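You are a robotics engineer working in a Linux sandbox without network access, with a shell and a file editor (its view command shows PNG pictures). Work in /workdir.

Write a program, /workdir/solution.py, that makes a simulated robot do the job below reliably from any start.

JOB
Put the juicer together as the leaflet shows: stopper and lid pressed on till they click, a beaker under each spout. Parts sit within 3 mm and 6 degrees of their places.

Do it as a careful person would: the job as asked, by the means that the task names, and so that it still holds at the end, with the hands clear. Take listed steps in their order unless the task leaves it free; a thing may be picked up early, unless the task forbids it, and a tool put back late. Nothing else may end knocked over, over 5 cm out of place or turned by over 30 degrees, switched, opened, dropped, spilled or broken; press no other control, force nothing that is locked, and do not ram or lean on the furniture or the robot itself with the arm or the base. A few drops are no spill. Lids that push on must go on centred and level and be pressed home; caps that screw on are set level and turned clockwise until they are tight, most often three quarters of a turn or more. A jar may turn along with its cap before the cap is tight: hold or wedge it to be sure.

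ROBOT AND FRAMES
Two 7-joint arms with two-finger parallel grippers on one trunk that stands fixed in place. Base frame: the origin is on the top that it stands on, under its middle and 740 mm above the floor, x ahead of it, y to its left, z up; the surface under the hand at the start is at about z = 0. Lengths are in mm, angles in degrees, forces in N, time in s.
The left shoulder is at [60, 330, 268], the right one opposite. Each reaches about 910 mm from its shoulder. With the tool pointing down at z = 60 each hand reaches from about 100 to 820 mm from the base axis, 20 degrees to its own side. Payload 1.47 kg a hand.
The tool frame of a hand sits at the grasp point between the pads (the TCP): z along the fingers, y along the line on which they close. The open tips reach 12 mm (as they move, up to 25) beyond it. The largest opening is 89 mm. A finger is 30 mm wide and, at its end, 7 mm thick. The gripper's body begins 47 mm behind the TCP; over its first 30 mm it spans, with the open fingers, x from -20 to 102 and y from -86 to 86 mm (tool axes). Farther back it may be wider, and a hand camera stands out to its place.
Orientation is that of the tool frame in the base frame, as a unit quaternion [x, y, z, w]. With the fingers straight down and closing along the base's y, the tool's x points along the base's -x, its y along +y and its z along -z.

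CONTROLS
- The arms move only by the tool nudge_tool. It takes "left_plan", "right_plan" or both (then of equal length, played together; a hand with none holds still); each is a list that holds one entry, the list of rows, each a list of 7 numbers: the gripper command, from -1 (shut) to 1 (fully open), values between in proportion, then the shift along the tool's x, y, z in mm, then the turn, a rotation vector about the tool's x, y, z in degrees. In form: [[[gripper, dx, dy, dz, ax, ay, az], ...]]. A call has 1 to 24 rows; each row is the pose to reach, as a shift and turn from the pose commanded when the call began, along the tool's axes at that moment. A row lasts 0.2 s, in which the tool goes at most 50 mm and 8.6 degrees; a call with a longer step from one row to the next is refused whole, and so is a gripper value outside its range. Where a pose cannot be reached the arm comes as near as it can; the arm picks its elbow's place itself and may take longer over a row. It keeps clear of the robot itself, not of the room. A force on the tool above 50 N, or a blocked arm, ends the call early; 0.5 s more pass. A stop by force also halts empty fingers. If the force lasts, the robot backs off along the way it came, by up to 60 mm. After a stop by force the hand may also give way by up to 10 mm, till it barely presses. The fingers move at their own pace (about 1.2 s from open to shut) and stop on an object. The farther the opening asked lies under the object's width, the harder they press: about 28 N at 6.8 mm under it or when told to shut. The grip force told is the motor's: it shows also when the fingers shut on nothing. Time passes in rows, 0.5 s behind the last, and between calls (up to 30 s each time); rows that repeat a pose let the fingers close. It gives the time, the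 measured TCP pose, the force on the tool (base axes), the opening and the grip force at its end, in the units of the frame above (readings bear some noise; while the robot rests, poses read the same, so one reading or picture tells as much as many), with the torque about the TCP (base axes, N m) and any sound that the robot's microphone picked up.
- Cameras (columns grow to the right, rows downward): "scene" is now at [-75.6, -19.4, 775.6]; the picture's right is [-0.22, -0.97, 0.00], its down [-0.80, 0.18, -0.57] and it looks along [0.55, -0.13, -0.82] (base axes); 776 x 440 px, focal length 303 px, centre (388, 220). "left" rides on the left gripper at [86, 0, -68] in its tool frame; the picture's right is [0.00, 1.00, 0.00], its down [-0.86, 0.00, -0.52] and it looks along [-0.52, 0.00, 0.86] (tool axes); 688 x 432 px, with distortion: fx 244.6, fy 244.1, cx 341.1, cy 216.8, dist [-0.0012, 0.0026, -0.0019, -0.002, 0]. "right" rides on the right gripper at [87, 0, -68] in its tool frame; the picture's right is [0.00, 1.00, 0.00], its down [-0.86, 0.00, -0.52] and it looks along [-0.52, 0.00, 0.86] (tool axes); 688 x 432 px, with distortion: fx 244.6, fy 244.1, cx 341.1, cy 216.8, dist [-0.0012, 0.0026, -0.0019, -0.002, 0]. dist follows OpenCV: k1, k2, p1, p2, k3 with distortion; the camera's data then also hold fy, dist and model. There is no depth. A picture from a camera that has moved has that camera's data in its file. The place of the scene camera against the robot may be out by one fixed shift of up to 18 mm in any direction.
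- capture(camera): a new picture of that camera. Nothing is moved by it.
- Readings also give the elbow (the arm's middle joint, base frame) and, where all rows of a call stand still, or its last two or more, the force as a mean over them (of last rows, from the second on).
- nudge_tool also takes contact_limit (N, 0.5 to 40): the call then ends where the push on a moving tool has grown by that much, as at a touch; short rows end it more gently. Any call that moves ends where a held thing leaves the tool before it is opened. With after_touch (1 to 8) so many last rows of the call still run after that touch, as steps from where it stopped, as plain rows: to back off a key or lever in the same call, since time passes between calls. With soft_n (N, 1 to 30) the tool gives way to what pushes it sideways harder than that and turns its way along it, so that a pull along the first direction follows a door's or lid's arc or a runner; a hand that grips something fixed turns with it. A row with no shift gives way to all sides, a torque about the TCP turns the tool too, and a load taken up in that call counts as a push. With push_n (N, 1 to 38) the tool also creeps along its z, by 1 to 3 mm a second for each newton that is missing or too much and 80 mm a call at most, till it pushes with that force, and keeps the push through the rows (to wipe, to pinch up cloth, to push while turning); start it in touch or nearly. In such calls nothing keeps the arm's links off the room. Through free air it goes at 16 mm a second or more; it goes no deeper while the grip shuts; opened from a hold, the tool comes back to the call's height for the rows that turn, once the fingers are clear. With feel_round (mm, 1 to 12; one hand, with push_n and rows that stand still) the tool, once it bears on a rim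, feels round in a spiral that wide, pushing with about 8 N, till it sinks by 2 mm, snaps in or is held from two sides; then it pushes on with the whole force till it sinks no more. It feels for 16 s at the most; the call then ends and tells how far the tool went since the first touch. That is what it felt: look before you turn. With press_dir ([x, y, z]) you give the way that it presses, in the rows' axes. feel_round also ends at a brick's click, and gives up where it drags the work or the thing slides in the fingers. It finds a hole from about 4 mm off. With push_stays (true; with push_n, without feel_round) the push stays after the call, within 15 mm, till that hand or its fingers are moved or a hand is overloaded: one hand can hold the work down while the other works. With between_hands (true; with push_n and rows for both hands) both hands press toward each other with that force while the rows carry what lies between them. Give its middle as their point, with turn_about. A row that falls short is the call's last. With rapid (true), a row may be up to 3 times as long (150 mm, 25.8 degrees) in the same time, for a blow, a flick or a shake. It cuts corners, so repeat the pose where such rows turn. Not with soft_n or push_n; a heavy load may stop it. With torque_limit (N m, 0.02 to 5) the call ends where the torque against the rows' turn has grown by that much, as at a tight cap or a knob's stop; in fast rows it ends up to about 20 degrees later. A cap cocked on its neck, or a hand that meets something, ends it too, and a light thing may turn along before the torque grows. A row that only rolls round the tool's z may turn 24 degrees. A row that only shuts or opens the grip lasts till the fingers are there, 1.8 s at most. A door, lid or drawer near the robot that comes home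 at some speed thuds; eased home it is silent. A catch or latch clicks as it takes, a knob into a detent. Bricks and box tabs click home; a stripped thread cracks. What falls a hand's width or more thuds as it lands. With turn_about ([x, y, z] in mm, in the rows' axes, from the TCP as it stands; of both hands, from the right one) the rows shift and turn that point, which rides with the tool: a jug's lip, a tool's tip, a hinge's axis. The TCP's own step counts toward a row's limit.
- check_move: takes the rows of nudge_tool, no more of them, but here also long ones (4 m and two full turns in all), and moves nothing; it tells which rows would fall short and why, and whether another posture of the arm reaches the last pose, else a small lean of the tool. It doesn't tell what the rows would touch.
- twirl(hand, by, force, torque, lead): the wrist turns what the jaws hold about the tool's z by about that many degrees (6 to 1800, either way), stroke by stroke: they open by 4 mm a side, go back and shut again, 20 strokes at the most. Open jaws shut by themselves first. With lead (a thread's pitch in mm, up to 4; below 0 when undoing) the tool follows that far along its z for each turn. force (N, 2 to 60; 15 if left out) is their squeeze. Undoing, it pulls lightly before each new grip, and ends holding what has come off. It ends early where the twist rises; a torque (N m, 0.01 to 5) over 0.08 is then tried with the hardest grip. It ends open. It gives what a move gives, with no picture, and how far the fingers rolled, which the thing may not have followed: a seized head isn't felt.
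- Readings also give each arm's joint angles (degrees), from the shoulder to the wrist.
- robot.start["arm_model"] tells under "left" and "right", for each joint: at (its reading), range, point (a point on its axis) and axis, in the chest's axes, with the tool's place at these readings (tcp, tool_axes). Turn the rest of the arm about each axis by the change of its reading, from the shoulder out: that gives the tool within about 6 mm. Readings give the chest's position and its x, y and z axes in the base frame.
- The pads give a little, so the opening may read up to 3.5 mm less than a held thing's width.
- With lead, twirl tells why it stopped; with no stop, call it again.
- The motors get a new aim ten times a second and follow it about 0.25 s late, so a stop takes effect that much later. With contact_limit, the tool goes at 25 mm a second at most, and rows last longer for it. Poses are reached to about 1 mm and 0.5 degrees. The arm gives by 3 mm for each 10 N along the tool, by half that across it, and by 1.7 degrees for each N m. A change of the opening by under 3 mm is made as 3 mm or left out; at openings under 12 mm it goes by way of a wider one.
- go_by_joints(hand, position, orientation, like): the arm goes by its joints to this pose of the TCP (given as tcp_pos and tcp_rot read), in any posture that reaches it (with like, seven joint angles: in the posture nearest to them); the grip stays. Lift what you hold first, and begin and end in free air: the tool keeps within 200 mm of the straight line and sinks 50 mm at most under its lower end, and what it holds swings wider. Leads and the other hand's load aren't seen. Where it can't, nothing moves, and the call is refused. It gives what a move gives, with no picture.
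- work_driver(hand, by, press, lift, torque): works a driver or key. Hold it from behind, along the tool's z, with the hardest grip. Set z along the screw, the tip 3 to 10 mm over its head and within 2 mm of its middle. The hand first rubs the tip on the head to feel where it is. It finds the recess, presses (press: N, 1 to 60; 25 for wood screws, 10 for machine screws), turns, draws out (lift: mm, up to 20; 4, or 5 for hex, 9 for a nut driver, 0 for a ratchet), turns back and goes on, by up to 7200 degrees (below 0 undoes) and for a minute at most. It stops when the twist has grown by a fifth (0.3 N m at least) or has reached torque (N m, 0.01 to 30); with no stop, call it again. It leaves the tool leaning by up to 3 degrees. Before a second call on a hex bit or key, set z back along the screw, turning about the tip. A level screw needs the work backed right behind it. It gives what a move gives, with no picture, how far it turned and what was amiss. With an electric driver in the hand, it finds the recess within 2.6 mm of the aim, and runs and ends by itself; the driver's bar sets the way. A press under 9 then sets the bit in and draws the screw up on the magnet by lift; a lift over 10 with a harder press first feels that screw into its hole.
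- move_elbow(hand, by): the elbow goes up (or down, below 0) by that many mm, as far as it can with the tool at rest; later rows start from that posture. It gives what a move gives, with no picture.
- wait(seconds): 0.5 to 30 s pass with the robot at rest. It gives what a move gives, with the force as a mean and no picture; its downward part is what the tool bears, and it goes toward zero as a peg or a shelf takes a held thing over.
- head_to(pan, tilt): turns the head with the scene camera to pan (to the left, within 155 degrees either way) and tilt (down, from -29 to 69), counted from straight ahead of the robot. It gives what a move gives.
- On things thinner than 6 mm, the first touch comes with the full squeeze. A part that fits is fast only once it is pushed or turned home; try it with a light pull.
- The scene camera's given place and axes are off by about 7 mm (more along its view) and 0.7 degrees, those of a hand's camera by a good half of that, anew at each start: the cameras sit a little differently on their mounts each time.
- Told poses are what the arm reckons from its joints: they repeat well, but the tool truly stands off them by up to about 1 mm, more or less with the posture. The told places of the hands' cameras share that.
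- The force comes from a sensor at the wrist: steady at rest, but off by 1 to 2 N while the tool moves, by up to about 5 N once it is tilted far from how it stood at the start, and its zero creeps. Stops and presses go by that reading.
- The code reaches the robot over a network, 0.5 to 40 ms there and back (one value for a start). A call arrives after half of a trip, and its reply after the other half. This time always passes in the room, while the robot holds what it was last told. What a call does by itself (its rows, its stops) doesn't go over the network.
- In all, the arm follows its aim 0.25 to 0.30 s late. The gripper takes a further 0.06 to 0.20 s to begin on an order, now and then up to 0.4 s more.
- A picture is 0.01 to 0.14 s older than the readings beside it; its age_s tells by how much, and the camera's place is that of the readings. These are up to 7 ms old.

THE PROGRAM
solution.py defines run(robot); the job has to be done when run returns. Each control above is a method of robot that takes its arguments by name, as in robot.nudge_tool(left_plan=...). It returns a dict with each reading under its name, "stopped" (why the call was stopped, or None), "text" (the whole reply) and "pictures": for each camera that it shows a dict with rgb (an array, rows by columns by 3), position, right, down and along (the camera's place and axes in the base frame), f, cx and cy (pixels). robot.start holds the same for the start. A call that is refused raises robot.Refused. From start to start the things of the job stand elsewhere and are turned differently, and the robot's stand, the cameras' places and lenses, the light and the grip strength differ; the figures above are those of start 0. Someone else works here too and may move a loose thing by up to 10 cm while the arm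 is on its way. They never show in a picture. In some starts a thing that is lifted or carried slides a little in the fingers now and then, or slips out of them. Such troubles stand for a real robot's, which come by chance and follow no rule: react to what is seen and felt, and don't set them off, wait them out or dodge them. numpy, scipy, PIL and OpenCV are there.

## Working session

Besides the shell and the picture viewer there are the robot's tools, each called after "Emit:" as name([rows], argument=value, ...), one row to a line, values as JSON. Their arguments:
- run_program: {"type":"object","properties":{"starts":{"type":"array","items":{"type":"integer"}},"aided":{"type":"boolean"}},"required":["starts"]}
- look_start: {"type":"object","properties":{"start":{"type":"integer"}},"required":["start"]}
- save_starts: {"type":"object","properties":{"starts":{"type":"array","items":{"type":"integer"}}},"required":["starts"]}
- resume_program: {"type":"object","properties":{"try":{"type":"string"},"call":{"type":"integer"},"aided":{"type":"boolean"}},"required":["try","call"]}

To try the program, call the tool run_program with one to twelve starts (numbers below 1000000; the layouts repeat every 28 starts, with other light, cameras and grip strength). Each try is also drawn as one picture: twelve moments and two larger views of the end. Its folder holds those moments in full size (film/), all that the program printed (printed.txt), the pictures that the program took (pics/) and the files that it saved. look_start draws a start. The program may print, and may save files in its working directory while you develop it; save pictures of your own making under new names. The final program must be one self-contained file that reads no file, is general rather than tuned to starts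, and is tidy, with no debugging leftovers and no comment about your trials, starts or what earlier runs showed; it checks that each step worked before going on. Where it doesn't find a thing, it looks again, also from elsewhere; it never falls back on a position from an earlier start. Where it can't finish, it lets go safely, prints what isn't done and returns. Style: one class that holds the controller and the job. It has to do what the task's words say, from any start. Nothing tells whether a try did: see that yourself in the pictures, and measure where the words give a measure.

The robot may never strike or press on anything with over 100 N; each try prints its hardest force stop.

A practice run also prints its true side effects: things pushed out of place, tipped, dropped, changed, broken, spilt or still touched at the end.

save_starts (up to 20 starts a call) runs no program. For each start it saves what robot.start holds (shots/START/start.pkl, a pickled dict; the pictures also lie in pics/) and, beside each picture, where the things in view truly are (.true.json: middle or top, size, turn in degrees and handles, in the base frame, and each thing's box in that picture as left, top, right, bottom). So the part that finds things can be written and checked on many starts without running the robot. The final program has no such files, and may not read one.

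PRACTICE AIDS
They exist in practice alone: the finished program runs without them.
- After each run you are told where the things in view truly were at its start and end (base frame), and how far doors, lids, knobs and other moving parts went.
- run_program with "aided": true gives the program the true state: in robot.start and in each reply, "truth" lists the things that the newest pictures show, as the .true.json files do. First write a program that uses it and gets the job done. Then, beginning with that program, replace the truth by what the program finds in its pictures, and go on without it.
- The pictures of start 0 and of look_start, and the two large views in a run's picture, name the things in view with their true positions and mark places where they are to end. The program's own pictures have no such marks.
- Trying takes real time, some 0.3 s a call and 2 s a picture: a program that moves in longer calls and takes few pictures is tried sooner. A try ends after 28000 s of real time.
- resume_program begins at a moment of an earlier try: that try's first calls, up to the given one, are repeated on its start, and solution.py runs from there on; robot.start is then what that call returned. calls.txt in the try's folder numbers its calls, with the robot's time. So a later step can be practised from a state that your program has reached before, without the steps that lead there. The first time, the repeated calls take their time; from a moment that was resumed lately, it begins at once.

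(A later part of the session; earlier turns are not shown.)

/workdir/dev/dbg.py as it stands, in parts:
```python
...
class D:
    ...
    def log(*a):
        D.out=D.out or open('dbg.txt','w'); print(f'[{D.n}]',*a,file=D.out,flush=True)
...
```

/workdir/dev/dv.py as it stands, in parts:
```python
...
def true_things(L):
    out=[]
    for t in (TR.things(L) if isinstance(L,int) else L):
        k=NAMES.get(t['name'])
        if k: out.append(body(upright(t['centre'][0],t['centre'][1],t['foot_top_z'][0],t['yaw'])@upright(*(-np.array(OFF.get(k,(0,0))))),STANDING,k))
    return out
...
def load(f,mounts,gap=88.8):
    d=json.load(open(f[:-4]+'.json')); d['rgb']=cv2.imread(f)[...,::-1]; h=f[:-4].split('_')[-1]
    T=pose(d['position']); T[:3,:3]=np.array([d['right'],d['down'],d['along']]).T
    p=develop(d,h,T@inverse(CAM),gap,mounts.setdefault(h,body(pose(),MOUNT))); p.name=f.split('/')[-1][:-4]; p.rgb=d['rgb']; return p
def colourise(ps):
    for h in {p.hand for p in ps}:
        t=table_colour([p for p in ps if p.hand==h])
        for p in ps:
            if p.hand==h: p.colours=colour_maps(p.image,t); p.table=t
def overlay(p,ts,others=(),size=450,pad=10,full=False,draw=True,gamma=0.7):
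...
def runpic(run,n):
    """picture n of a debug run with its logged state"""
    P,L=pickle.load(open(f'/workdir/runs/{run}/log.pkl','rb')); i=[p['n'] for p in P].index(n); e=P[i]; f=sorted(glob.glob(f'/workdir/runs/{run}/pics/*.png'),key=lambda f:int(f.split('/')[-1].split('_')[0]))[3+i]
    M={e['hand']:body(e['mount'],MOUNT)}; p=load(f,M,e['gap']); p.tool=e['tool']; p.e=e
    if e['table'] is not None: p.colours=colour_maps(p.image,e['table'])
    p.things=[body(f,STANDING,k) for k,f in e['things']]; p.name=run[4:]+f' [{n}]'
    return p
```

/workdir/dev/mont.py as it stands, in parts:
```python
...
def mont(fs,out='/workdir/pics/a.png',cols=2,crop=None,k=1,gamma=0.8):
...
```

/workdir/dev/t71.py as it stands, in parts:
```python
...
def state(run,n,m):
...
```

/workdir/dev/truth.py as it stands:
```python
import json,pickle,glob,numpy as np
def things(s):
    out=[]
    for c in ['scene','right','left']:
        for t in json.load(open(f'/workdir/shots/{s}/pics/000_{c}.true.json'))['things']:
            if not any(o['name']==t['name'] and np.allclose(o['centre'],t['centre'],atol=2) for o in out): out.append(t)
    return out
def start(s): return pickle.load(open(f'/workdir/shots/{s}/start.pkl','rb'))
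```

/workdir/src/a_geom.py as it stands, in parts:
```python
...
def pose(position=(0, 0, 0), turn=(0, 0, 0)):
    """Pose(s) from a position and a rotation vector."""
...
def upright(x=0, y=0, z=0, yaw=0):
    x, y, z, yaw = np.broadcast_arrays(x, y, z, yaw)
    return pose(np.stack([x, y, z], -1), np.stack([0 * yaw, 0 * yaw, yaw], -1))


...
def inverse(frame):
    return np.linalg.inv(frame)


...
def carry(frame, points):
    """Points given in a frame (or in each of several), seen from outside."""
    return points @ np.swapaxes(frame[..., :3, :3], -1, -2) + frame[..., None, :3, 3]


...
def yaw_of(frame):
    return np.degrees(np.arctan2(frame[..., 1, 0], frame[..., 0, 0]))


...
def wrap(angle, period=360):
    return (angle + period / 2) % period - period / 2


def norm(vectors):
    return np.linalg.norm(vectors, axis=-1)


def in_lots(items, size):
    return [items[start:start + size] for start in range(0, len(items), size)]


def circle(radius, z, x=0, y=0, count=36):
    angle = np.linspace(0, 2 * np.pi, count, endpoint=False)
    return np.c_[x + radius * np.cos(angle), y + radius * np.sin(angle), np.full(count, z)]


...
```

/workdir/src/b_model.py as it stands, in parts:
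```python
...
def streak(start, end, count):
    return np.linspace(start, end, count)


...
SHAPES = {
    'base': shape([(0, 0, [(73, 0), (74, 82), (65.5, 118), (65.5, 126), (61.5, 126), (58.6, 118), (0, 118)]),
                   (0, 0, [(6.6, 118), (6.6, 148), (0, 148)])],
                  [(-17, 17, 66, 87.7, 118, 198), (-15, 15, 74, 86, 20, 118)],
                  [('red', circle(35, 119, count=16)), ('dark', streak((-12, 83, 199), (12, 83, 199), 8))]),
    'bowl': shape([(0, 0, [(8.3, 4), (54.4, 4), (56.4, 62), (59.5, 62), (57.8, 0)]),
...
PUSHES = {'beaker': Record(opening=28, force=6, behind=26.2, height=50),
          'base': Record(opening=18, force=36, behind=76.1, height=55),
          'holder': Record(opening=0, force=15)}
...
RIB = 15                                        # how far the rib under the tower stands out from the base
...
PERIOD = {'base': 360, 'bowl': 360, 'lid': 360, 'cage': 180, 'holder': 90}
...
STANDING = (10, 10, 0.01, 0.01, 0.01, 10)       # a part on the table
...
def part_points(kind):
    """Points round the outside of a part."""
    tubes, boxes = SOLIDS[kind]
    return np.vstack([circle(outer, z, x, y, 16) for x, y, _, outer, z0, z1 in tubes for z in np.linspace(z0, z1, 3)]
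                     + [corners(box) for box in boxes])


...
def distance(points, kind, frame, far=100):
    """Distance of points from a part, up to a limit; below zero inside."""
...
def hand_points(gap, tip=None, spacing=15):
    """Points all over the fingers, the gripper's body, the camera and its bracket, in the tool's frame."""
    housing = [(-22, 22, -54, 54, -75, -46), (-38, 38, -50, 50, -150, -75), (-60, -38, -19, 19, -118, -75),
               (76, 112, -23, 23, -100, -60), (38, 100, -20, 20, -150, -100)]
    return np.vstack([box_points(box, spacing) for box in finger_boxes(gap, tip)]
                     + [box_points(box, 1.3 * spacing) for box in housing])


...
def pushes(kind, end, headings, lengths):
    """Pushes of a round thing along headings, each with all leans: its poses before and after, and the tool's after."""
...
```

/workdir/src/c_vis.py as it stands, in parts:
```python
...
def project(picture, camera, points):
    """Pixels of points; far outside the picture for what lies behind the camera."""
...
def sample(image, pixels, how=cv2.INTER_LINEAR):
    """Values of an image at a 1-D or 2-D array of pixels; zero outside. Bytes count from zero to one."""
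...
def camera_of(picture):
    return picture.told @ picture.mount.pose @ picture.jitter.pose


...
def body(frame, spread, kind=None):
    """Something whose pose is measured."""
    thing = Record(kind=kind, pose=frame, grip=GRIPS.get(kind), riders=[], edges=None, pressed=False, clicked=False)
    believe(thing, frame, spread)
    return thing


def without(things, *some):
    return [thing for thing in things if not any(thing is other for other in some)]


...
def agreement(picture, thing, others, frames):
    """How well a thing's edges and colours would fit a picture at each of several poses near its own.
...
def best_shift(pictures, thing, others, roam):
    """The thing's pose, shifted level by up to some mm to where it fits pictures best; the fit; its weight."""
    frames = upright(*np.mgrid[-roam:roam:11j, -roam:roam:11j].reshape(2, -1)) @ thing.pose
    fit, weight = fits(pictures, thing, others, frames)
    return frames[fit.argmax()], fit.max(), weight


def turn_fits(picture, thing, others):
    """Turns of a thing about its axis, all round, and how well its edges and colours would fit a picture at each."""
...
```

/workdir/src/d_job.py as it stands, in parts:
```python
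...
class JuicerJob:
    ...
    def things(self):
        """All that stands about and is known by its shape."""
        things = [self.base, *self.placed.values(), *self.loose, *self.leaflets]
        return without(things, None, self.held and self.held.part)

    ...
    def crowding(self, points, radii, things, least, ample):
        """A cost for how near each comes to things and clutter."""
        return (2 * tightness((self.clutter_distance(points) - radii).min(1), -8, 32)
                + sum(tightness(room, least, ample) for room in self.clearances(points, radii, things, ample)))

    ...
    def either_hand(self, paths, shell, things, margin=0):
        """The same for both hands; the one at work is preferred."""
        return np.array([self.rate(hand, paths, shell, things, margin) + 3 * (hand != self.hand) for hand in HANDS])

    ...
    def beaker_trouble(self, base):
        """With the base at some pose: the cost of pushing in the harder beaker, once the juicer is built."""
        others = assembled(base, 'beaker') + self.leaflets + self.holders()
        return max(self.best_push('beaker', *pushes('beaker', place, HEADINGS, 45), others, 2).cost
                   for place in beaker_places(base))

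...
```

```bash
cd /workdir/dev; cat > t80.py <<'E'
from dv import *
np.set_printoptions(precision=2,legacy='1.25')
run=sys.argv[1]
P,L=pickle.load(open(f'/workdir/runs/{run}/log.pkl','rb'))
ps=[runpic(run,p['n']) for p in P[:12]]
colourise(ps)
for p,e in zip(ps,P[:12]): p.mount.pose=[q for q in P if q['hand']==e['hand']][6]['mount'] if len([q for q in P if q['hand']==e['hand']])>6 else p.mount.pose
x,y=float(sys.argv[2]),float(sys.argv[3])
thing=body(upright(x,y),STANDING,'base')
near=[p for p in ps if norm(p.told[:3,3]-[x,y,0])<720]
tried=[(p,*best_shift([p],thing,[],7)) for p in near]
tried=[(p,body(f,STANDING,'base'),w) for p,f,_,w in tried if w>25]
tried.sort(key=lambda e:-e[2])
ims=[]
for p,v,w in tried:
    yaws,fit=turn_fits(p,v,[]); i=np.argsort(-fit)[:4]
    print(p.name,round(w),v.pose[:2,3],yaws[i],fit[i],'at126',fit[50:52],'at154',fit[61:63])
    ims.append(overlay(p,[body(v.pose@upright(yaw=126),STANDING,'base')],size=400,pad=25))
cv2.imwrite('/tmp/o.png',mont(ims[:6],3)) if 1 else 0
E
cat mont.py; OMP_NUM_THREADS=1 python3 t80.py 030_start287 198 -490
```

```text
import cv2,glob,sys,numpy as np
def mont(fs,out='/workdir/pics/a.png',cols=2,crop=None,k=1,gamma=0.8):
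    ims=[]
    for f in fs:
        im=cv2.imread(f) if isinstance(f,str) else f
        if crop: im=im[crop[1]:crop[3],crop[0]:crop[2]]
        im=((im/255.)**gamma*255).astype(np.uint8)
        if k!=1: im=cv2.resize(im,None,fx=k,fy=k,interpolation=cv2.INTER_CUBIC if k>1 else cv2.INTER_AREA)
        if isinstance(f,str): cv2.putText(im,f.split('/')[-1][:-4],(4,14),0,0.5,(0,255,255),1)
        ims.append(im)
    H=max(i.shape[0] for i in ims);W=max(i.shape[1] for i in ims)
    ims=[np.pad(i,((0,H-i.shape[0]),(0,W-i.shape[1]),(0,0))) for i in ims]
    while len(ims)%cols: ims.append(ims[0]*0)
    cv2.imwrite(out,np.vstack([np.hstack(ims[i:i+cols]) for i in range(0,len(ims),cols)]))
start287 [7] 1591 [ 196.6 -490. ] [127.5 157.5 142.5 172.5] [1.01 1.   1.   1.  ] at126 [1.   1.01] at154 [0.99 0.99]
start287 [13] 1145 [ 198.  -491.4] [157.5 160.  155.  162.5] [1.09 1.08 1.08 1.07] at126 [0.91 0.88] at154 [1.05 1.08]
start287 [15] 843 [ 195.2 -495.6] [67.5 65.  70.  75. ] [0.94 0.93 0.93 0.92] at126 [0.66 0.66] at154 [0.61 0.63]
start287 [9] 792 [ 198.  -488.6] [345.  357.5 355.  352.5] [1.05 1.05 1.05 1.04] at126 [0.98 0.99] at154 [0.99 0.96]
start287 [11] 57 [ 193.8 -490. ] [ 55.  10. 280. 325.] [0.95 0.95 0.95 0.95] at126 [0.95 0.94] at154 [0.53 0.57]Traceback (most recent call last):
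  File "/workdir/dev/t80.py", line 19, in <module>
    cv2.imwrite('/tmp/o.png',mont(ims[:6],3)) if 1 else 0
                             ~~~~^^^^^^^^^^^
  File "/workdir/dev/mont.py", line 14, in mont
    cv2.imwrite(out,np.vstack([np.hstack(ims[i:i+cols]) for i in range(0,len(ims),cols)]))
    ~~~~~~~~~~~^^^^^^^^^^^^^^^^^^^^^^^^^^^^^^^^^^^^^^^^^^^^^^^^^^^^^^^^^^^^^^^^^^^^^^^^^^^
cv2.error: OpenCV(4.12.0) :-1: error: (-5:Bad argument) in function 'imwrite'
> Overload resolution failed:
>  - Expected 'filename' to be a str or path-like object
>  - Expected 'filename' to be a str or path-like object
```

```bash
cd /workdir/dev; sed -i "s#^cv2.imwrite.*#mont(ims[:6],'/tmp/o.png',3,gamma=1)#" t80.py; OMP_NUM_THREADS=1 python3 t80.py 030_start287 198 -490 >/dev/null
```

```text
(no output)
```

View /tmp/o.png

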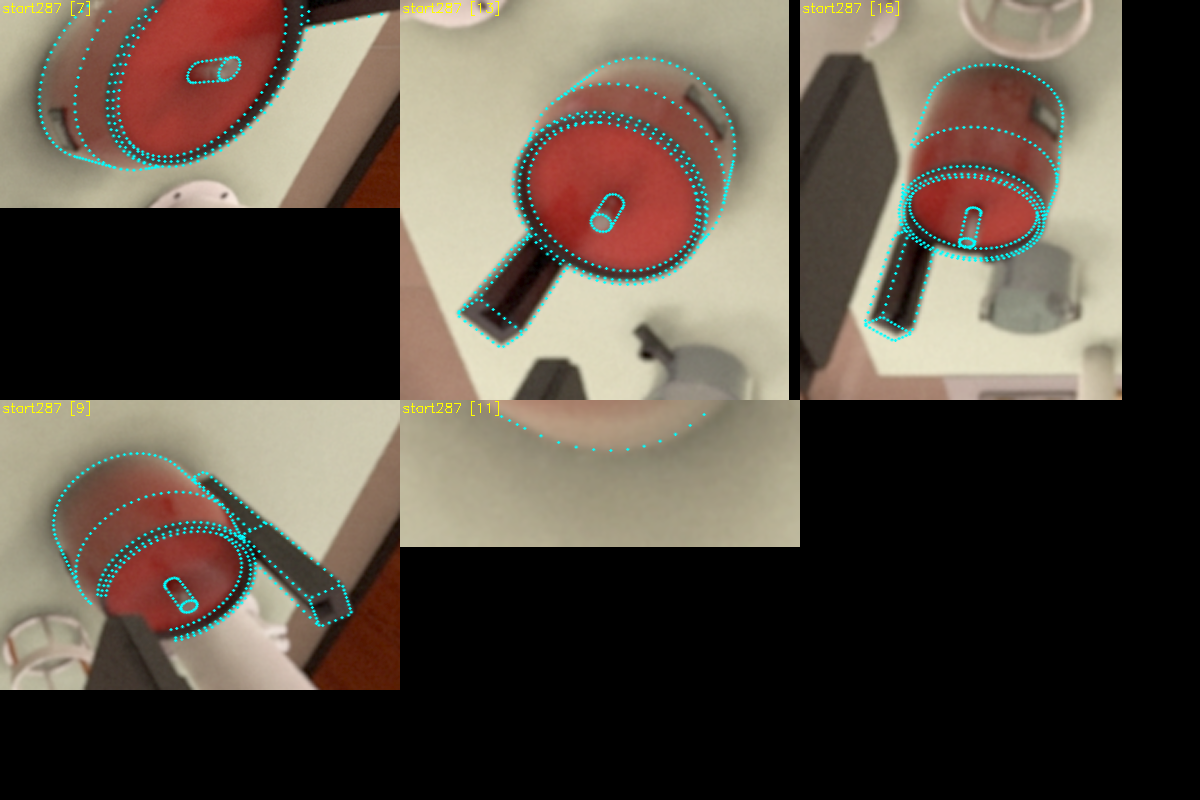

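```bash
cd /workdir; sed -n 1,215p src/c_vis.py; grep -n "^PERIOD" src/*.py; ls -d runs/*/log.pkl | wc -l
```

```text
# ---------------------------------------------------------------- pictures

def project(picture, camera, points):
    """Pixels of points; far outside the picture for what lies behind the camera."""
    local = (points - camera[:3, 3]) @ camera[:3, :3]
    depth = np.maximum(local[..., 2], 1e-3)
    x, y = np.clip(local[..., 0] / depth, -2, 2), np.clip(local[..., 1] / depth, -2, 2)
    k1, k2, p1, p2 = picture.dist[:4]
    r = x * x + y * y
    gain = 1 + k1 * r + k2 * r * r
    return np.stack([x * gain + 2 * p1 * x * y + p2 * (r + 2 * x * x),
                     y * gain + 2 * p2 * x * y + p1 * (r + 2 * y * y)], -1) * picture.focal + picture.centre


def sample(image, pixels, how=cv2.INTER_LINEAR):
    """Values of an image at a 1-D or 2-D array of pixels; zero outside. Bytes count from zero to one."""
    grid = np.asarray(pixels, np.float32)
    if grid.size == 0:
        return np.zeros(grid.shape[:-1] + image.shape[2:], np.float32)
    values = cv2.remap(image, grid if grid.ndim == 3 else grid[None], None, how)
    values = values / np.float32(255) if image.dtype == np.uint8 else values
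    return values if grid.ndim == 3 else values[0]


def edge_field(image, floor):
    """Per pixel cos and sin of twice the edge normal's angle, near length one wherever an edge is."""
    gx, gy = (cv2.Sobel(image, cv2.CV_32F, *d, scale=1 / 8) for d in ((1, 0), (0, 1)))
    xx, yy, xy = (gx * gx).sum(2), (gy * gy).sum(2), (gx * gy).sum(2)
    return np.dstack([xx - yy, 2 * xy]) / (xx + yy + floor ** 2)[..., None]


def table_colour(pictures):
    """The table's colour as a camera gives it: that of most of the ground ahead of the robot."""
    ground = np.mgrid[120:460:10, -700:400:10, 0:1].reshape(3, -1).T
    pixels = []
    for picture in pictures:
        where = project(picture, camera_of(picture), ground)
        pixels.append(sample(picture.image, where[sample(picture.free, where) > 0.9]))
    pixels = np.vstack(pixels) + 8
    tint = np.log(pixels[:, ::2] / pixels[:, 1:2])
    alike = norm(tint - np.median(tint, 0)) < 0.04
    return np.percentile(pixels[alike], 65, axis=0) - 8


def colour_maps(image, table):
    """How much each pixel looks like each of the COLOURS, judged against the table's own colour."""
    r, g, b = np.moveaxis(np.log((image + 8) / (table + 8)), 2, 0).astype(np.float32)
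    glare = np.float32(9) * (image[..., 0] > 249)          # where red is cut off, it may be anything higher
    measures = (g, g), (r - g + glare, r - g), (b - g, b - g)
    return {name: np.min([np.uint8(255 * np.clip(0.5 + np.minimum(most - low, high - least) / soft, 0, 1))
                          for (most, least), (low, high), soft in zip(measures, limits, (0.2, 0.04, 0.04))], 0)
            for name, limits in COLOURS.items()}


def develop(shot, hand, tool, gap, mount):
    """A picture with all that is needed to measure in it."""
    told = pose(shot['position'])
    told[:3, :3] = Rotation.from_matrix(np.array([shot['right'], shot['down'], shot['along']]).T).as_matrix()
    image = cv2.GaussianBlur(np.asarray(shot['rgb'], np.float32), (0, 0), 0.7)
    picture = Record(hand=hand, tool=tool, told=told, mount=mount, jitter=body(pose(), JITTER), image=image,
                     field=edge_field(image, 2.5), focal=np.array([shot['f'], shot.get('fy', shot['f'])]),
                     centre=np.array([shot['cx'], shot['cy']]), dist=shot.get('dist', [0] * 4))
    picture.fingers = np.add(finger_boxes(gap), [-1.5, 1.5] * 3)
    picture.frame = np.zeros(image.shape[:2], np.uint8)
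    picture.frame[3:-18, 3:-3] = 255
    picture.free = picture.frame.copy()
    for box in picture.fingers:
        pixels = project(picture, camera_of(picture), carry(tool, corners(box)))
        cv2.fillConvexPoly(picture.free, cv2.convexHull(pixels.astype(np.int32)), 0)
    return picture


def camera_of(picture):
    return picture.told @ picture.mount.pose @ picture.jitter.pose


# ---------------------------------------------------------------- outlines

def body(frame, spread, kind=None):
    """Something whose pose is measured."""
    thing = Record(kind=kind, pose=frame, grip=GRIPS.get(kind), riders=[], edges=None, pressed=False, clicked=False)
    believe(thing, frame, spread)
    return thing


def without(things, *some):
    return [thing for thing in things if not any(thing is other for other in some)]


def put(thing, frame):
    """Moves a thing in thought, with all that rides on it."""
    for rider in thing.riders:
        rider.pose = frame @ inverse(thing.pose) @ rider.pose
    thing.pose = frame.copy()


def believe(thing, frame, spread, about=np.eye(4)):
    """Sets where a thing is thought to be, and how far off that may be in a frame of its own."""
    axes, origin = about[:3, :3].T, about[:3, 3]
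    change = np.block([[axes, axes @ np.radians(np.cross(np.eye(3), origin)).T], [0 * axes, axes]])
    put(thing, frame)
    thing.prior = thing.pose
    thing.certainty = change.T @ np.diag(np.array(spread, float) ** -2) @ change
    if thing.kind in GRIPS and thing.kind not in PERIOD:
        thing.certainty[5, 5] += 100


def stand(thing, frame, spread):
    """The same, with the doubt given in the base's axes about the thing's middle."""
    believe(thing, frame, spread, level_axes(frame, middle(thing.kind, frame)))


def outline(kind, eye):
    """Points, tangents and lengths along all edges of a part that an eye might see, in the part's frame."""
    shape = SHAPES[kind]
    pieces = []
    for x, y, radius, z in shape.rings:
        points = circle(radius, z, x, y, int(np.clip(radius * 1.2, 20, 72)))
        pieces.append((points, (np.roll(points, 1, 0) - np.roll(points, -1, 0)) / 2))
    lines = list(shape.lines)
    for x, y, r0, z0, r1, z1 in shape.walls:
        if abs(z1 - z0) > 9:
            facing = (r0 + (r1 - r0) * (eye[2] - z0) / (z1 - z0)) / np.hypot(eye[0] - x, eye[1] - y)
            for side in (-1, 1) if abs(facing) < 1 else ():
                angle = np.arctan2(eye[1] - y, eye[0] - x) + side * np.arccos(facing)
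                lines.append([(x + r * np.cos(angle), y + r * np.sin(angle), z) for r, z in ((r0, z0), (r1, z1))])
    for start, end in np.array(lines, float).reshape(-1, 2, 3):
        count = int(np.clip(norm(end - start) / 4, 2, 12))
        step = (end - start) / count
        pieces.append((start + np.outer(np.arange(count) + 0.5, step), np.tile(step, (count, 1))))
    return tuple(np.vstack(column) for column in zip(*pieces))


def behind_boxes(boxes, points, eye):
    """Whether any of some boxes stands between points and an eye."""
    boxes, ray = np.reshape(boxes, (-1, 1, 6)), eye - points + 1e-9
    near, far = np.sort([(boxes[..., i::2] - points) / ray for i in (0, 1)], 0)
    return (far.min(2) > np.maximum(near.max(2), 0)).any(0)


def hidden(kind, points, eye):
    """Whether a part stands between points and an eye, all in the part's frame."""
    shape = SHAPES[kind]
    ray = (eye - points) / norm(eye - points)[:, None]
    start = points + 1.5 * ray
    x, y, r0, z0, r1, z1 = np.reshape(shape.walls, (-1, 6)).T[:, :, None]
    slope = (r1 - r0) / np.where(z1 == z0, 1e-3, z1 - z0)
    px, py = start[:, 0] - x, start[:, 1] - y
    radius, growth = r0 + slope * (start[:, 2] - z0), slope * ray[:, 2]
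    a = ray[:, 0] ** 2 + ray[:, 1] ** 2 - growth ** 2
    b = px * ray[:, 0] + py * ray[:, 1] - radius * growth
    blocked = behind_boxes(shape.boxes, start, eye)
    with np.errstate(all='ignore'):
        root = np.sqrt(b * b - a * (px * px + py * py - radius ** 2))
        for reach in ((root - b) / a, (-root - b) / a):
            share = (start[:, 2] + reach * ray[:, 2] - z0) / np.where(z1 == z0, 1e-3, z1 - z0)
            blocked |= ((reach > 0) & (share >= 0) & (share <= 1)).any(0)
    return blocked


def screened(points, eye, things):
    """Whether any of some things stands between points and an eye."""
    blocked, centre = np.zeros(len(points), bool), points.sum(0) / max(len(points), 1)
    for thing in things:
        if not blocked.all() and norm(np.cross(thing.pose[:3, 3] - eye, centre - eye)) < 300 * norm(centre - eye):
            back = inverse(thing.pose)
            blocked[~blocked] = hidden(thing.kind, carry(back, points[~blocked]), carry(back, eye[None])[0])
    return blocked


def in_sight(picture, thing, points, others):
    """Which points of a thing show in a picture."""
    if thing.kind == 'fingers':
        return np.ones(len(points), bool)
    camera = camera_of(picture)
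    world = carry(thing.pose, points)
    eye, back = camera[:3, 3], inverse(picture.tool)
    seen = sample(picture.frame, project(picture, camera, world)) > 0.9
    seen &= ~behind_boxes(picture.fingers, carry(back, world), carry(back, eye[None])[0])
    seen[seen] = ~screened(world[seen], eye, [thing] + without(others, thing))
    return seen


def edges_in_sight(picture, thing, others):
    """The edge pieces of a thing and its riders that show in a picture, in the thing's frame."""
    if thing.edges:
        return thing.edges
    pieces = []
    for member in [thing] + thing.riders:
        points, steps = outline(member.kind, (inverse(member.pose) @ camera_of(picture))[:3, 3])
        seen, place = in_sight(picture, member, points, others), inverse(thing.pose) @ member.pose
        pieces.append((carry(place, points[seen]), steps[seen] @ place[:3, :3].T))
    return tuple(np.vstack(column) for column in zip(*pieces))


def trace(picture, frame, points, steps):
    """Pixels, normals and pixel lengths of edge pieces for one pose or several."""
    camera = camera_of(picture)
    pixels = project(picture, camera, carry(frame, points))
    along = project(picture, camera, carry(frame, points + 0.1 * steps)) - pixels
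    length = norm(along) + 1e-9
    return pixels, along[..., ::-1] * [-1, 1] / length[..., None], 10 * length


def aligned(picture, pixels, normals):
    """From -1 to 1: whether the picture has an edge across these normals."""
    field = sample(picture.field, pixels)
    return field[..., 0] * (2 * normals[..., 0] ** 2 - 1) + field[..., 1] * 2 * normals.prod(-1)


def agreement(picture, thing, others, frames):
    """How well a thing's edges and colours would fit a picture at each of several poses near its own.

    The fit runs up to one. With it comes the length of edge, in pixels, that it is judged by.
src/b_model.py:164:PERIOD = {'base': 360, 'bowl': 360, 'lid': 360, 'cage': 180, 'holder': 90}
114
```

```bash
cd /workdir/dev; cat > t81.py <<'E'
from dv import *
cv2.setNumThreads(1)
part=int(sys.argv[1]); out=[]
EXTRA={'base':[('dark',streak((0,77,135),(0,77,190),8)),('red',circle(35,119,count=16))]}
for f in sorted(glob.glob('/workdir/runs/*/log.pkl'))[part::2]:
    run=f.split('/')[3]; P,L=pickle.load(open(f,'rb'))
    if len(P)<13 or [p['hand'] for p in P[:12]]!=['right']*6+['left']*6: print('skip',run); continue
    try: ps=[runpic(run,p['n']) for p in P[:12]]
    except Exception as e: print('skip',run,e); continue
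    colourise(ps)
    for p,e in zip(ps,P[:12]):
        later=[q for q in P[12:] if q['hand']==e['hand']]
        if later: p.mount.pose=later[0]['mount']
    for t in true_things(int(run.split('start')[1])%28):
        if t.kind not in PERIOD: continue
        x,y=t.pose[:2,3]; thing=body(upright(x,y),STANDING,t.kind)
        near=[p for p in ps if norm(p.told[:3,3]-[x,y,0])<720]
        tried=[(p,*best_shift([p],thing,[],7)) for p in near]
        tried=[(p,body(fr,STANDING,t.kind),w) for p,fr,_,w in tried if w>25]; tried.sort(key=lambda e:-e[2])
        views=[]
        for p,v,w in tried[:5]:
            yaws=np.arange(0,PERIOD[t.kind],2.5); frames=v.pose@upright(yaw=yaws)
            a=[agreement(p,body(s[3],STANDING,t.kind),[],s) for s in in_lots(frames,6)]
            fit=np.hstack([x[0] for x in a]); length=np.repeat([x[1] for x in a],6)
            tint=[];free=[]
            for name,spots in list(SHAPES[t.kind].spots)+EXTRA.get(t.kind,[]):
                px=project(p,camera_of(p),carry(frames,spots)); tint.append(sample(p.colours[name],px)); free.append(sample(p.free,px))
            views.append(dict(w=w,fit=fit,length=length,tint=tint,free=free))
        out.append(dict(run=run,kind=t.kind,yaw=yaw_of(t.pose),views=views))
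pickle.dump(out,open(f'/tmp/yaw{part}.pkl','wb'))
E
grep -n "^HANDS" ../src/*.py; (OMP_NUM_THREADS=1 python3 t81.py 0 > /tmp/y0.txt 2>&1 &); time OMP_NUM_THREADS=1 timeout 570 python3 t81.py 1; cat /tmp/y0.txt
```

```text
../src/b_model.py:192:HANDS = {'right': -1, 'left': 1}                # and the side that each is on
real	2m43.492s
user	2m40.609s
sys	0m0.754s
```

```bash
cd /workdir/dev; sleep 10; cat > t82.py <<'E'
import pickle,numpy as np
np.set_printoptions(precision=2,suppress=True,linewidth=200,legacy='1.25')
DATA=pickle.load(open('/tmp/yaw0.pkl','rb'))+pickle.load(open('/tmp/yaw1.pkl','rb'))
N={'base':2,'bowl':4,'lid':2,'cage':3}
def bench(name,score,kinds=('base','bowl','lid','cage'),n=4):
    for kind in kinds:
        rows=[]
        for d in DATA:
            if d['kind']!=kind or not d['views']: continue
            s=sum(score(v,kind) for v in d['views'][:n]); per=len(s)*2.5; yaws=np.arange(len(s))*2.5
            e=abs((yaws-d['yaw']+per/2)%per-per/2)
            m=(s[e<6].max()-s[e>15].max())/(s.max()-np.median(s))
            rows.append((m,d['run'],e[s.argmax()]))
        rows.sort(); ms=np.array([r[0] for r in rows])
        print(name,kind,len(rows),'bad',(ms<0).sum(),'pct',np.percentile(ms,[2,10,50]),[(round(m,2),r[9:],int(e)) for m,r,e in rows[:5]])
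def old(v,k): return v['w']*(v['fit']+0.3*np.mean([t.mean(1) for t in v['tint'][:N[k]]],0))
if __name__=='__main__':
    bench('old',old)
    for b in (0.2,0.35,0.5):
        bench(f'sum{b}',lambda v,k:(v['fit']-b)*v['length']+v['w']*0.3*np.mean([((t-0.5)*f).mean(1) for t,f in zip(v['tint'][:N[k]],v['free'])],0))
    bench('mean+free',lambda v,k:v['w']*(v['fit']+0.3*np.mean([((t-0.5)*f).mean(1) for t,f in zip(v['tint'][:N[k]],v['free'])],0)))
    bench('mean+free+extra',lambda v,k:v['w']*(v['fit']+0.3*np.mean([((t-0.5)*f).mean(1) for t,f in zip(v['tint'][:3],v['free'])],0)),['base'])
    bench('sum+free+extra',lambda v,k:(v['fit']-.35)*v['length']+v['w']*(0.3*np.mean([((t-0.5)*f).mean(1) for t,f in zip(v['tint'][:3],v['free'])],0)),['base'])
E
python3 t82.py
```

```text
old base 114 bad 2 pct [0.07 0.31 0.56] [(-0.21, '287', 31), (-0.05, '147', 29), (0.07, '203', 1), (0.08, '259', 1), (0.1, '175', 1)]
old bowl 114 bad 0 pct [0.33 0.39 0.44] [(0.26, '60', 1), (0.3, '60', 1), (0.32, '284', 1), (0.35, '230', 0), (0.36, '85', 0)]
old lid 114 bad 0 pct [0.32 0.41 0.66] [(0.3, '236', 5), (0.31, '203', 3), (0.32, '81', 2), (0.32, '277', 0), (0.32, '63', 4)]
old cage 114 bad 0 pct [0.59 0.71 0.8 ] [(0.48, '59', 1), (0.56, '290', 1), (0.58, '283', 1), (0.6, '178', 1), (0.61, '59', 1)]
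sum0.2 base 114 bad 1 pct [0.22 0.39 0.57] [(-0.04, '287', 26), (0.21, '147', 1), (0.21, '259', 1), (0.26, '175', 1), (0.28, '203', 1)]
sum0.2 bowl 114 bad 0 pct [0.3  0.36 0.43] [(0.25, '60', 1), (0.26, '60', 1), (0.29, '284', 1), (0.34, '230', 0), (0.34, '76', 1)]
sum0.2 lid 114 bad 0 pct [0.29 0.35 0.66] [(0.22, '63', 3), (0.25, '203', 3), (0.28, '175', 5), (0.31, '236', 5), (0.31, '277', 0)]
sum0.2 cage 114 bad 0 pct [0.54 0.7  0.8 ] [(0.35, '59', 1), (0.49, '290', 1), (0.54, '283', 1), (0.55, '59', 1), (0.6, '178', 1)]
sum0.35 base 114 bad 1 pct [0.2  0.39 0.57] [(-0.08, '287', 26), (0.17, '147', 1), (0.18, '259', 1), (0.23, '175', 1), (0.24, '203', 1)]
sum0.35 bowl 114 bad 0 pct [0.31 0.38 0.44] [(0.25, '60', 1), (0.27, '60', 1), (0.3, '284', 1), (0.35, '230', 0), (0.35, '62', 0)]
sum0.35 lid 114 bad 0 pct [0.3  0.37 0.67] [(0.24, '63', 3), (0.28, '203', 3), (0.3, '236', 5), (0.31, '175', 5), (0.31, '277', 0)]
sum0.35 cage 114 bad 0 pct [0.54 0.7  0.8 ] [(0.36, '59', 1), (0.49, '290', 1), (0.54, '283', 1), (0.55, '59', 1), (0.59, '178', 1)]
sum0.5 base 114 bad 1 pct [0.17 0.37 0.56] [(-0.12, '287', 26), (0.13, '147', 1), (0.16, '259', 1), (0.2, '175', 1), (0.2, '203', 1)]
sum0.5 bowl 114 bad 0 pct [0.32 0.39 0.44] [(0.25, '60', 1), (0.27, '60', 1), (0.31, '284', 1), (0.35, '62', 0), (0.36, '230', 0)]
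sum0.5 lid 114 bad 0 pct [0.3  0.39 0.67] [(0.26, '63', 3), (0.3, '203', 3), (0.3, '236', 5), (0.31, '277', 0), (0.31, '81', 2)]
sum0.5 cage 114 bad 0 pct [0.53 0.7  0.8 ] [(0.37, '59', 1), (0.49, '290', 1), (0.53, '283', 1), (0.54, '59', 1), (0.58, '178', 1)]
mean+free base 114 bad 1 pct [0.12 0.34 0.55] [(-0.16, '287', 26), (0.05, '147', 1), (0.11, '259', 1), (0.13, '203', 1), (0.14, '175', 1)]
mean+free bowl 114 bad 0 pct [0.31 0.38 0.44] [(0.25, '60', 1), (0.28, '60', 1), (0.31, '284', 1), (0.34, '85', 0), (0.35, '62', 0)]
mean+free lid 114 bad 0 pct [0.3  0.39 0.66] [(0.29, '63', 2), (0.3, '236', 5), (0.3, '203', 3), (0.31, '277', 0), (0.31, '81', 2)]
mean+free cage 114 bad 0 pct [0.53 0.7  0.8 ] [(0.36, '59', 1), (0.49, '290', 1), (0.53, '283', 1), (0.54, '59', 1), (0.59, '178', 1)]
mean+free+extra base 114 bad 1 pct [0.1  0.23 0.49] [(-0.1, '287', 26), (0.06, '147', 1), (0.1, '227', 9), (0.11, '259', 1), (0.14, '63', 1)]
sum+free+extra base 114 bad 1 pct [0.17 0.27 0.52] [(-0.02, '287', 26), (0.12, '227', 9), (0.16, '147', 1), (0.18, '259', 1), (0.23, '63', 1)]
```

```bash
cd /workdir/dev; sed -n '/^COLOURS/,/^}/p' ../src/b_model.py; cat > t83.py <<'E'
from t82 import *
for d in DATA:
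    if d['kind']=='base' and d['run'][9:] in sys.argv[1:] if (sys:=__import__('sys')) else 0:
        print(d['run'],d['yaw']); i0=int(round(d['yaw']%360/2.5)); I=np.arange(i0-4,i0+16)%144
        for v in d['views'][:4]:
            print('w',round(v['w'])); print('  fit ',v['fit'][I]); print('  len ',v['length'][I].round()); 
            for k in (1,2): print('  tint',v['tint'][k].mean(1)[I]); print('  free',v['free'][k].mean(1)[I])
E
python3 t83.py 287
```

```text
COLOURS = {
    'table': ((-0.9, 0.35), (-0.05, 0.045), (-0.07, 0.04)),
    'white': ((-0.45, 1), (0.025, 0.2), (0.035, 0.2)),
    'glass': ((-0.9, -0.25), (-0.03, 0.11), (0.055, 0.22)),
    'dark': ((-4, -0.75), (-0.04, 0.3), (-0.06, 0.3)),
    'red': ((-4, -0.6), (0.42, 3), (-0.2, 0.3)),
    'orange': ((-1.4, 0.1), (0.36, 1.2), (-3, -0.22)),
    'brown': ((-1.7, -0.35), (0.13, 0.54), (-0.7, -0.06)),
}
030_start287 126.0
w 1597
  fit  [0.81 0.81 0.79 0.81 0.85 0.86 0.81 0.82 0.82 0.84 0.84 0.85 0.84 0.84 0.82 0.84 0.84 0.85 0.84 0.85]
  len  [1270. 1270. 1262. 1262. 1262. 1262. 1262. 1262. 1216. 1216. 1216. 1216. 1216. 1216. 1216. 1216. 1216. 1216. 1216. 1216.]
  tint [0. 0. 0. 0. 0. 0. 0. 0. 0. 0. 0. 0. 0. 0. 0. 0. 0. 0. 0. 0.]
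  free [0. 0. 0. 0. 0. 0. 0. 0. 0. 0. 0. 0. 0. 0. 0. 0. 0. 0. 0. 0.]
  tint [0. 0. 0. 0. 0. 0. 0. 0. 0. 0. 0. 0. 0. 0. 0. 0. 0. 0. 0. 0.]
  free [0.28 0.02 0.   0.   0.   0.   0.   0.   0.   0.   0.   0.   0.   0.   0.   0.   0.   0.   0.   0.  ]
w 1146
  fit  [0.63 0.64 0.65 0.7  0.72 0.7  0.64 0.61 0.75 0.73 0.71 0.72 0.73 0.71 0.82 0.83 0.84 0.83 0.81 0.81]
  len  [1311. 1311. 1304. 1304. 1304. 1304. 1304. 1304. 1210. 1210. 1210. 1210. 1210. 1210. 1202. 1202. 1202. 1202. 1202. 1202.]
  tint [0.13 0.16 0.18 0.18 0.16 0.11 0.08 0.07 0.06 0.04 0.03 0.02 0.06 0.2  0.33 0.46 0.59 0.72 0.81 0.8 ]
  free [1.   1.   1.   1.   1.   1.   1.   0.88 0.75 0.63 0.5  0.38 0.25 0.12 0.   0.   0.   0.   0.   0.  ]
  tint [0.99 0.13 0.12 0.01 0.03 0.12 0.14 0.18 0.13 0.47 0.   0.   0.   0.   0.   0.   0.   0.   0.   0.  ]
  free [1.   1.   1.   1.   1.   1.   1.   1.   1.   1.   1.   1.   1.   0.88 0.88 0.88 0.88 0.79 0.75 0.75]
w 849
  fit  [0.51 0.52 0.49 0.51 0.52 0.52 0.51 0.5  0.46 0.46 0.46 0.46 0.47 0.46 0.46 0.47 0.48 0.49 0.48 0.45]
  len  [793. 793. 843. 843. 843. 843. 843. 843. 836. 836. 836. 836. 836. 836. 830. 830. 830. 830. 830. 830.]
  tint [0. 0. 0. 0. 0. 0. 0. 0. 0. 0. 0. 0. 0. 0. 0. 0. 0. 0. 0. 0.]
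  free [1. 1. 1. 1. 1. 1. 1. 1. 1. 1. 1. 1. 1. 1. 1. 1. 1. 1. 1. 1.]
  tint [1.   1.   0.86 0.49 0.36 0.35 0.37 0.53 0.84 0.89 0.81 0.14 0.   0.   0.   0.   0.   0.   0.   0.  ]
  free [1. 1. 1. 1. 1. 1. 1. 1. 1. 1. 1. 1. 1. 1. 1. 1. 1. 1. 1. 1.]
w 785
  fit  [0.58 0.62 0.64 0.68 0.69 0.7  0.7  0.69 0.69 0.68 0.69 0.68 0.69 0.71 0.73 0.71 0.67 0.66 0.66 0.66]
  len  [1064. 1064. 1099. 1099. 1099. 1099. 1099. 1099. 1026. 1026. 1026. 1026. 1026. 1026. 1006. 1006. 1006. 1006. 1006. 1006.]
  tint [0.59 0.71 0.82 0.93 1.   1.   1.   1.   1.   1.   1.   1.   1.   1.   1.   1.   1.   1.   1.   1.  ]
  free [1. 1. 1. 1. 1. 1. 1. 1. 1. 1. 1. 1. 1. 1. 1. 1. 1. 1. 1. 1.]
  tint [1.   1.   1.   1.   1.   1.   1.   1.   1.   1.   1.   1.   1.   1.   1.   1.   1.   1.   1.   0.88]
  free [1. 1. 1. 1. 1. 1. 1. 1. 1. 1. 1. 1. 1. 1. 1. 1. 1. 1. 1. 1.]
```

```bash
cd /workdir/dev; sed -e "s/^EXTRA=.*/TW=streak((0,77,135),(0,77,190),8); EXTRA={'base':[('dark',TW),('red',TW),('table',TW)]}/" -e "s/if t.kind not in PERIOD/if t.kind!='base'/" -e "s#/tmp/yaw{part}#/tmp/yawb{part}#" t81.py > t84.py; (OMP_NUM_THREADS=1 python3 t84.py 0 > /tmp/y0.txt 2>&1 &); OMP_NUM_THREADS=1 timeout 570 python3 t84.py 1; sleep 8; cat > t85.py <<'E'
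import t82; from t82 import *
DATA[:]=pickle.load(open('/tmp/yawb0.pkl','rb'))+pickle.load(open('/tmp/yawb1.pkl','rb'))
B=['base']
bench('old',old,B)
for g in (0.15,0.3,0.6):
    bench(f'old-table{g}',lambda v,k:old(v,k)-g*v['w']*v['tint'][4].mean(1),B)
    bench(f'sum-table{g}',lambda v,k:(v['fit']-0.2)*v['length']+v['w']*(0.3*np.mean([((t-0.5)*f).mean(1) for t,f in zip(v['tint'][:2],v['free'])],0)-g*v['tint'][4].mean(1)),B)
    bench(f'sum+darkred{g}',lambda v,k:(v['fit']-0.2)*v['length']+v['w']*g*((np.maximum(v['tint'][2],v['tint'][3])-0.5)*v['free'][2]).mean(1),B)
    bench(f'old+darkred{g}',lambda v,k:old(v,k)+v['w']*g*((np.maximum(v['tint'][2],v['tint'][3])-0.5)*v['free'][2]).mean(1),B)
E
python3 t85.py
```

```text
old base 114 bad 2 pct [0.07 0.31 0.56] [(-0.21, '287', 31), (-0.05, '147', 29), (0.07, '203', 1), (0.08, '259', 1), (0.1, '175', 1)]
old-table0.15 base 114 bad 0 pct [0.22 0.34 0.52] [(0.12, '287', 1), (0.18, '227', 1), (0.2, '147', 1), (0.25, '59', 1), (0.27, '59', 1)]
sum-table0.15 base 114 bad 0 pct [0.32 0.38 0.52] [(0.22, '227', 1), (0.26, '287', 1), (0.32, '59', 1), (0.32, '283', 1), (0.33, '171', 1)]
sum+darkred0.15 base 114 bad 0 pct [0.3  0.34 0.53] [(0.18, '227', 1), (0.27, '287', 1), (0.3, '64', 1), (0.31, '283', 1), (0.31, '232', 1)]
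old+darkred0.15 base 114 bad 0 pct [0.17 0.29 0.5 ] [(0.04, '287', 1), (0.13, '147', 1), (0.16, '227', 1), (0.22, '175', 1), (0.23, '259', 1)]
old-table0.3 base 114 bad 0 pct [0.23 0.32 0.49] [(0.1, '227', 9), (0.22, '59', 1), (0.23, '59', 1), (0.24, '171', 1), (0.24, '283', 1)]
sum-table0.3 base 114 bad 0 pct [0.27 0.35 0.51] [(0.13, '227', 1), (0.26, '59', 1), (0.27, '283', 1), (0.27, '171', 1), (0.28, '59', 1)]
sum+darkred0.3 base 114 bad 0 pct [0.17 0.26 0.46] [(0.04, '227', 9), (0.16, '232', 1), (0.17, '64', 1), (0.2, '120', 1), (0.2, '260', 1)]
old+darkred0.3 base 114 bad 0 pct [0.2  0.25 0.45] [(0.05, '227', 9), (0.19, '232', 1), (0.2, '120', 1), (0.21, '283', 1), (0.21, '171', 1)]
old-table0.6 base 114 bad 0 pct [0.18 0.25 0.46] [(0.0, '227', 9), (0.17, '59', 1), (0.18, '59', 1), (0.19, '171', 1), (0.19, '283', 1)]
sum-table0.6 base 114 bad 0 pct [0.21 0.27 0.47] [(0.02, '227', 9), (0.21, '59', 1), (0.21, '283', 1), (0.22, '171', 1), (0.22, '59', 1)]
sum+darkred0.6 base 114 bad 3 pct [-0.    0.18  0.41] [(-0.05, '227', 9), (-0.04, '232', 11), (-0.0, '64', 8), (0.0, '260', 8), (0.02, '260', 6)]
old+darkred0.6 base 114 bad 1 pct [0.06 0.19 0.43] [(-0.02, '227', 9), (0.03, '232', 8), (0.05, '260', 6), (0.06, '260', 6), (0.07, '64', 8)]
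```

```bash
cd /workdir/dev; cat > t85.py <<'E'
import t82; from t82 import *
DATA[:]=pickle.load(open('/tmp/yawb0.pkl','rb'))+pickle.load(open('/tmp/yawb1.pkl','rb'))
B=['base']
for g in (0.3,0.4,0.5):
  for b in (0,0.2):
    bench(f'four{g} {b}',lambda v,k:(v['fit']-b)*v['length']+v['length'].mean()*g*np.mean([((t-0.5)*f).mean(1) for t,f in zip(v['tint'][:4],v['free'])],0),B)
    bench(f'three{g} {b}',lambda v,k:(v['fit']-b)*v['length']+v['length'].mean()*g*np.mean([((t-0.5)*f).mean(1) for t,f in zip(v['tint'][:2]+[np.maximum(*v['tint'][2:4])],v['free'])],0),B)
E
python3 t85.py
cat > t86.py <<'E'
from t71 import *
np.set_printoptions(precision=1)
j=state('030_start287',80,2); j.base.pose=j.base.pose; print(j.base.pose[:2,3],yaw_of(j.base.pose),[t.kind for t in j.loose])
base=j.base
for turn,length in product(range(-130,-49,10),(25,44)):
    way=(base.pose@upright(yaw=turn)@upright(x=length)-base.pose)[:3,3]
    end,heading=pose(way)@base.pose,np.degrees(np.arctan2(way[1],way[0]))
    starts,ends,tools=pushes('base',end,[heading],norm(way)+0.1)
    tools=end@upright(y=RIB*(abs(wrap(heading+90-yaw_of(end)))<5))@inverse(end)@tools
    how=PUSHES['base']; shell,back=hand_points(how.opening),(starts-ends)[:,:3,3]; back*=1+14/norm(back)[:,None]; out=np.array([0,0,1])
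    paths=pose(np.stack([0*back,back/2,back,back+40*out,back+80*out],1))@tools[:,None]
    others=without(j.things(),base)
    c=j.either_hand(paths,shell,others,0)[0]
    d=[distance(carry(inverse(f[:,None])@p,shell),'base',pose(),10).min((1,2)) for f,p in ((ends,paths[:,:1]),(starts,paths[:,2:]))]
    swept=carry(np.linspace(starts,ends,4,axis=1)[:,1:],part_points('base')).reshape(len(tools),-1,3)
    print(turn,length,way[:2],'trouble',round(j.beaker_trouble(end)),'swept',j.crowding(swept,0,others+j.fixtures,0,8)[0].round())
    if turn==-90: print('   rate',c.round(),'\n   end',d[0],'\n   start',d[1])
E
OMP_NUM_THREADS=1 python3 t86.py
```

```text
four0.3 0 base 114 bad 0 pct [0.31 0.39 0.56] [(0.18, '287', 1), (0.29, '259', 1), (0.3, '227', 1), (0.33, '147', 1), (0.34, '175', 1)]
three0.3 0 base 114 bad 0 pct [0.33 0.38 0.54] [(0.2, '287', 1), (0.26, '227', 1), (0.32, '259', 1), (0.34, '64', 1), (0.35, '147', 1)]
four0.3 0.2 base 114 bad 0 pct [0.28 0.37 0.56] [(0.12, '287', 1), (0.27, '259', 1), (0.28, '227', 1), (0.28, '147', 1), (0.3, '175', 1)]
three0.3 0.2 base 114 bad 0 pct [0.3  0.36 0.53] [(0.15, '287', 1), (0.24, '227', 1), (0.29, '259', 1), (0.3, '147', 1), (0.32, '63', 1)]
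four0.4 0 base 114 bad 0 pct [0.32 0.37 0.54] [(0.19, '287', 1), (0.27, '227', 1), (0.31, '259', 1), (0.33, '147', 1), (0.34, '175', 1)]
three0.4 0 base 114 bad 0 pct [0.3  0.36 0.51] [(0.22, '287', 1), (0.23, '227', 1), (0.29, '64', 1), (0.32, '120', 1), (0.34, '283', 1)]
four0.4 0.2 base 114 bad 0 pct [0.29 0.35 0.53] [(0.14, '287', 1), (0.24, '227', 1), (0.29, '147', 1), (0.29, '259', 1), (0.31, '175', 1)]
three0.4 0.2 base 114 bad 0 pct [0.29 0.34 0.5 ] [(0.17, '287', 1), (0.21, '227', 1), (0.29, '64', 1), (0.31, '120', 1), (0.32, '147', 1)]
four0.5 0 base 114 bad 0 pct [0.32 0.36 0.52] [(0.2, '287', 1), (0.24, '227', 1), (0.32, '64', 1), (0.33, '259', 1), (0.34, '147', 1)]
three0.5 0 base 114 bad 0 pct [0.27 0.35 0.49] [(0.19, '227', 1), (0.24, '287', 1), (0.26, '64', 1), (0.29, '120', 1), (0.31, '232', 1)]
four0.5 0.2 base 114 bad 0 pct [0.3  0.34 0.51] [(0.16, '287', 1), (0.21, '227', 1), (0.3, '147', 1), (0.31, '259', 1), (0.31, '64', 1)]
three0.5 0.2 base 114 bad 0 pct [0.26 0.32 0.49] [(0.18, '227', 1), (0.2, '287', 1), (0.26, '64', 1), (0.28, '120', 1), (0.3, '232', 1)]
[ 198.4 -490.3] 125.98546400684822 ['stopper', 'strainer', 'beaker', 'auger', 'pusher', 'lid', 'bowl', 'cage', 'beaker']
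-130 25 [24.9 -1.8] trouble 6 swept 0.0
-130 44 [43.9 -3.1] trouble 3 swept 0.0
-120 25 [24.9  2.6] trouble 5 swept 0.0
-120 44 [43.8  4.6] trouble 3 swept 0.0
-110 25 [24.   6.9] trouble 6 swept 0.0
-110 44 [42.3 12.1] trouble 3 swept 0.0
-100 25 [22.5 11. ] trouble 11 swept 0.0
-100 44 [39.6 19.3] trouble 3 swept 0.0
-90 25 [20.2 14.7] trouble 122 swept 0.0
   rate [298. 239.  33.  11.   5. 114. 114.   2.   1. 208. 216. 223.] 
   end [-1.1 -1.1 -1.  -8.8 -5.7 -6.2 -6.2 -9.9 -9.  -7.  -1.1 -0.7] 
   start [ 10.   10.   10.    5.2 -10.8  -7.2  -4.   -8.7  -6.2  -6.8  10.   10. ]
-90 44 [35.6 25.9] trouble 3 swept 0.0
   rate [298. 234.  30.  12.  10. 103. 103.   6.   1. 208. 216. 224.] 
   end [-1.1 -1.1 -1.  -8.8 -5.7 -6.2 -6.2 -9.9 -9.  -7.  -1.1 -0.7] 
   start [ 10.   10.   10.    5.2 -10.8  -7.2  -4.   -8.7  -6.2  -6.8  10.   10. ]
-80 25 [17.4 18. ] trouble 139 swept 0.0
-80 44 [30.6 31.6] trouble 11 swept 0.0
-70 25 [14.  20.7] trouble 162 swept 0.0
-70 44 [24.6 36.5] trouble 137 swept 0.0
-60 25 [10.2 22.8] trouble 192 swept 0.0
-60 44 [17.9 40.2] trouble 184 swept 0.0
-50 25 [ 6.1 24.3] trouble 314 swept 0.0
-50 44 [10.7 42.7] trouble 249 swept 0.0
```

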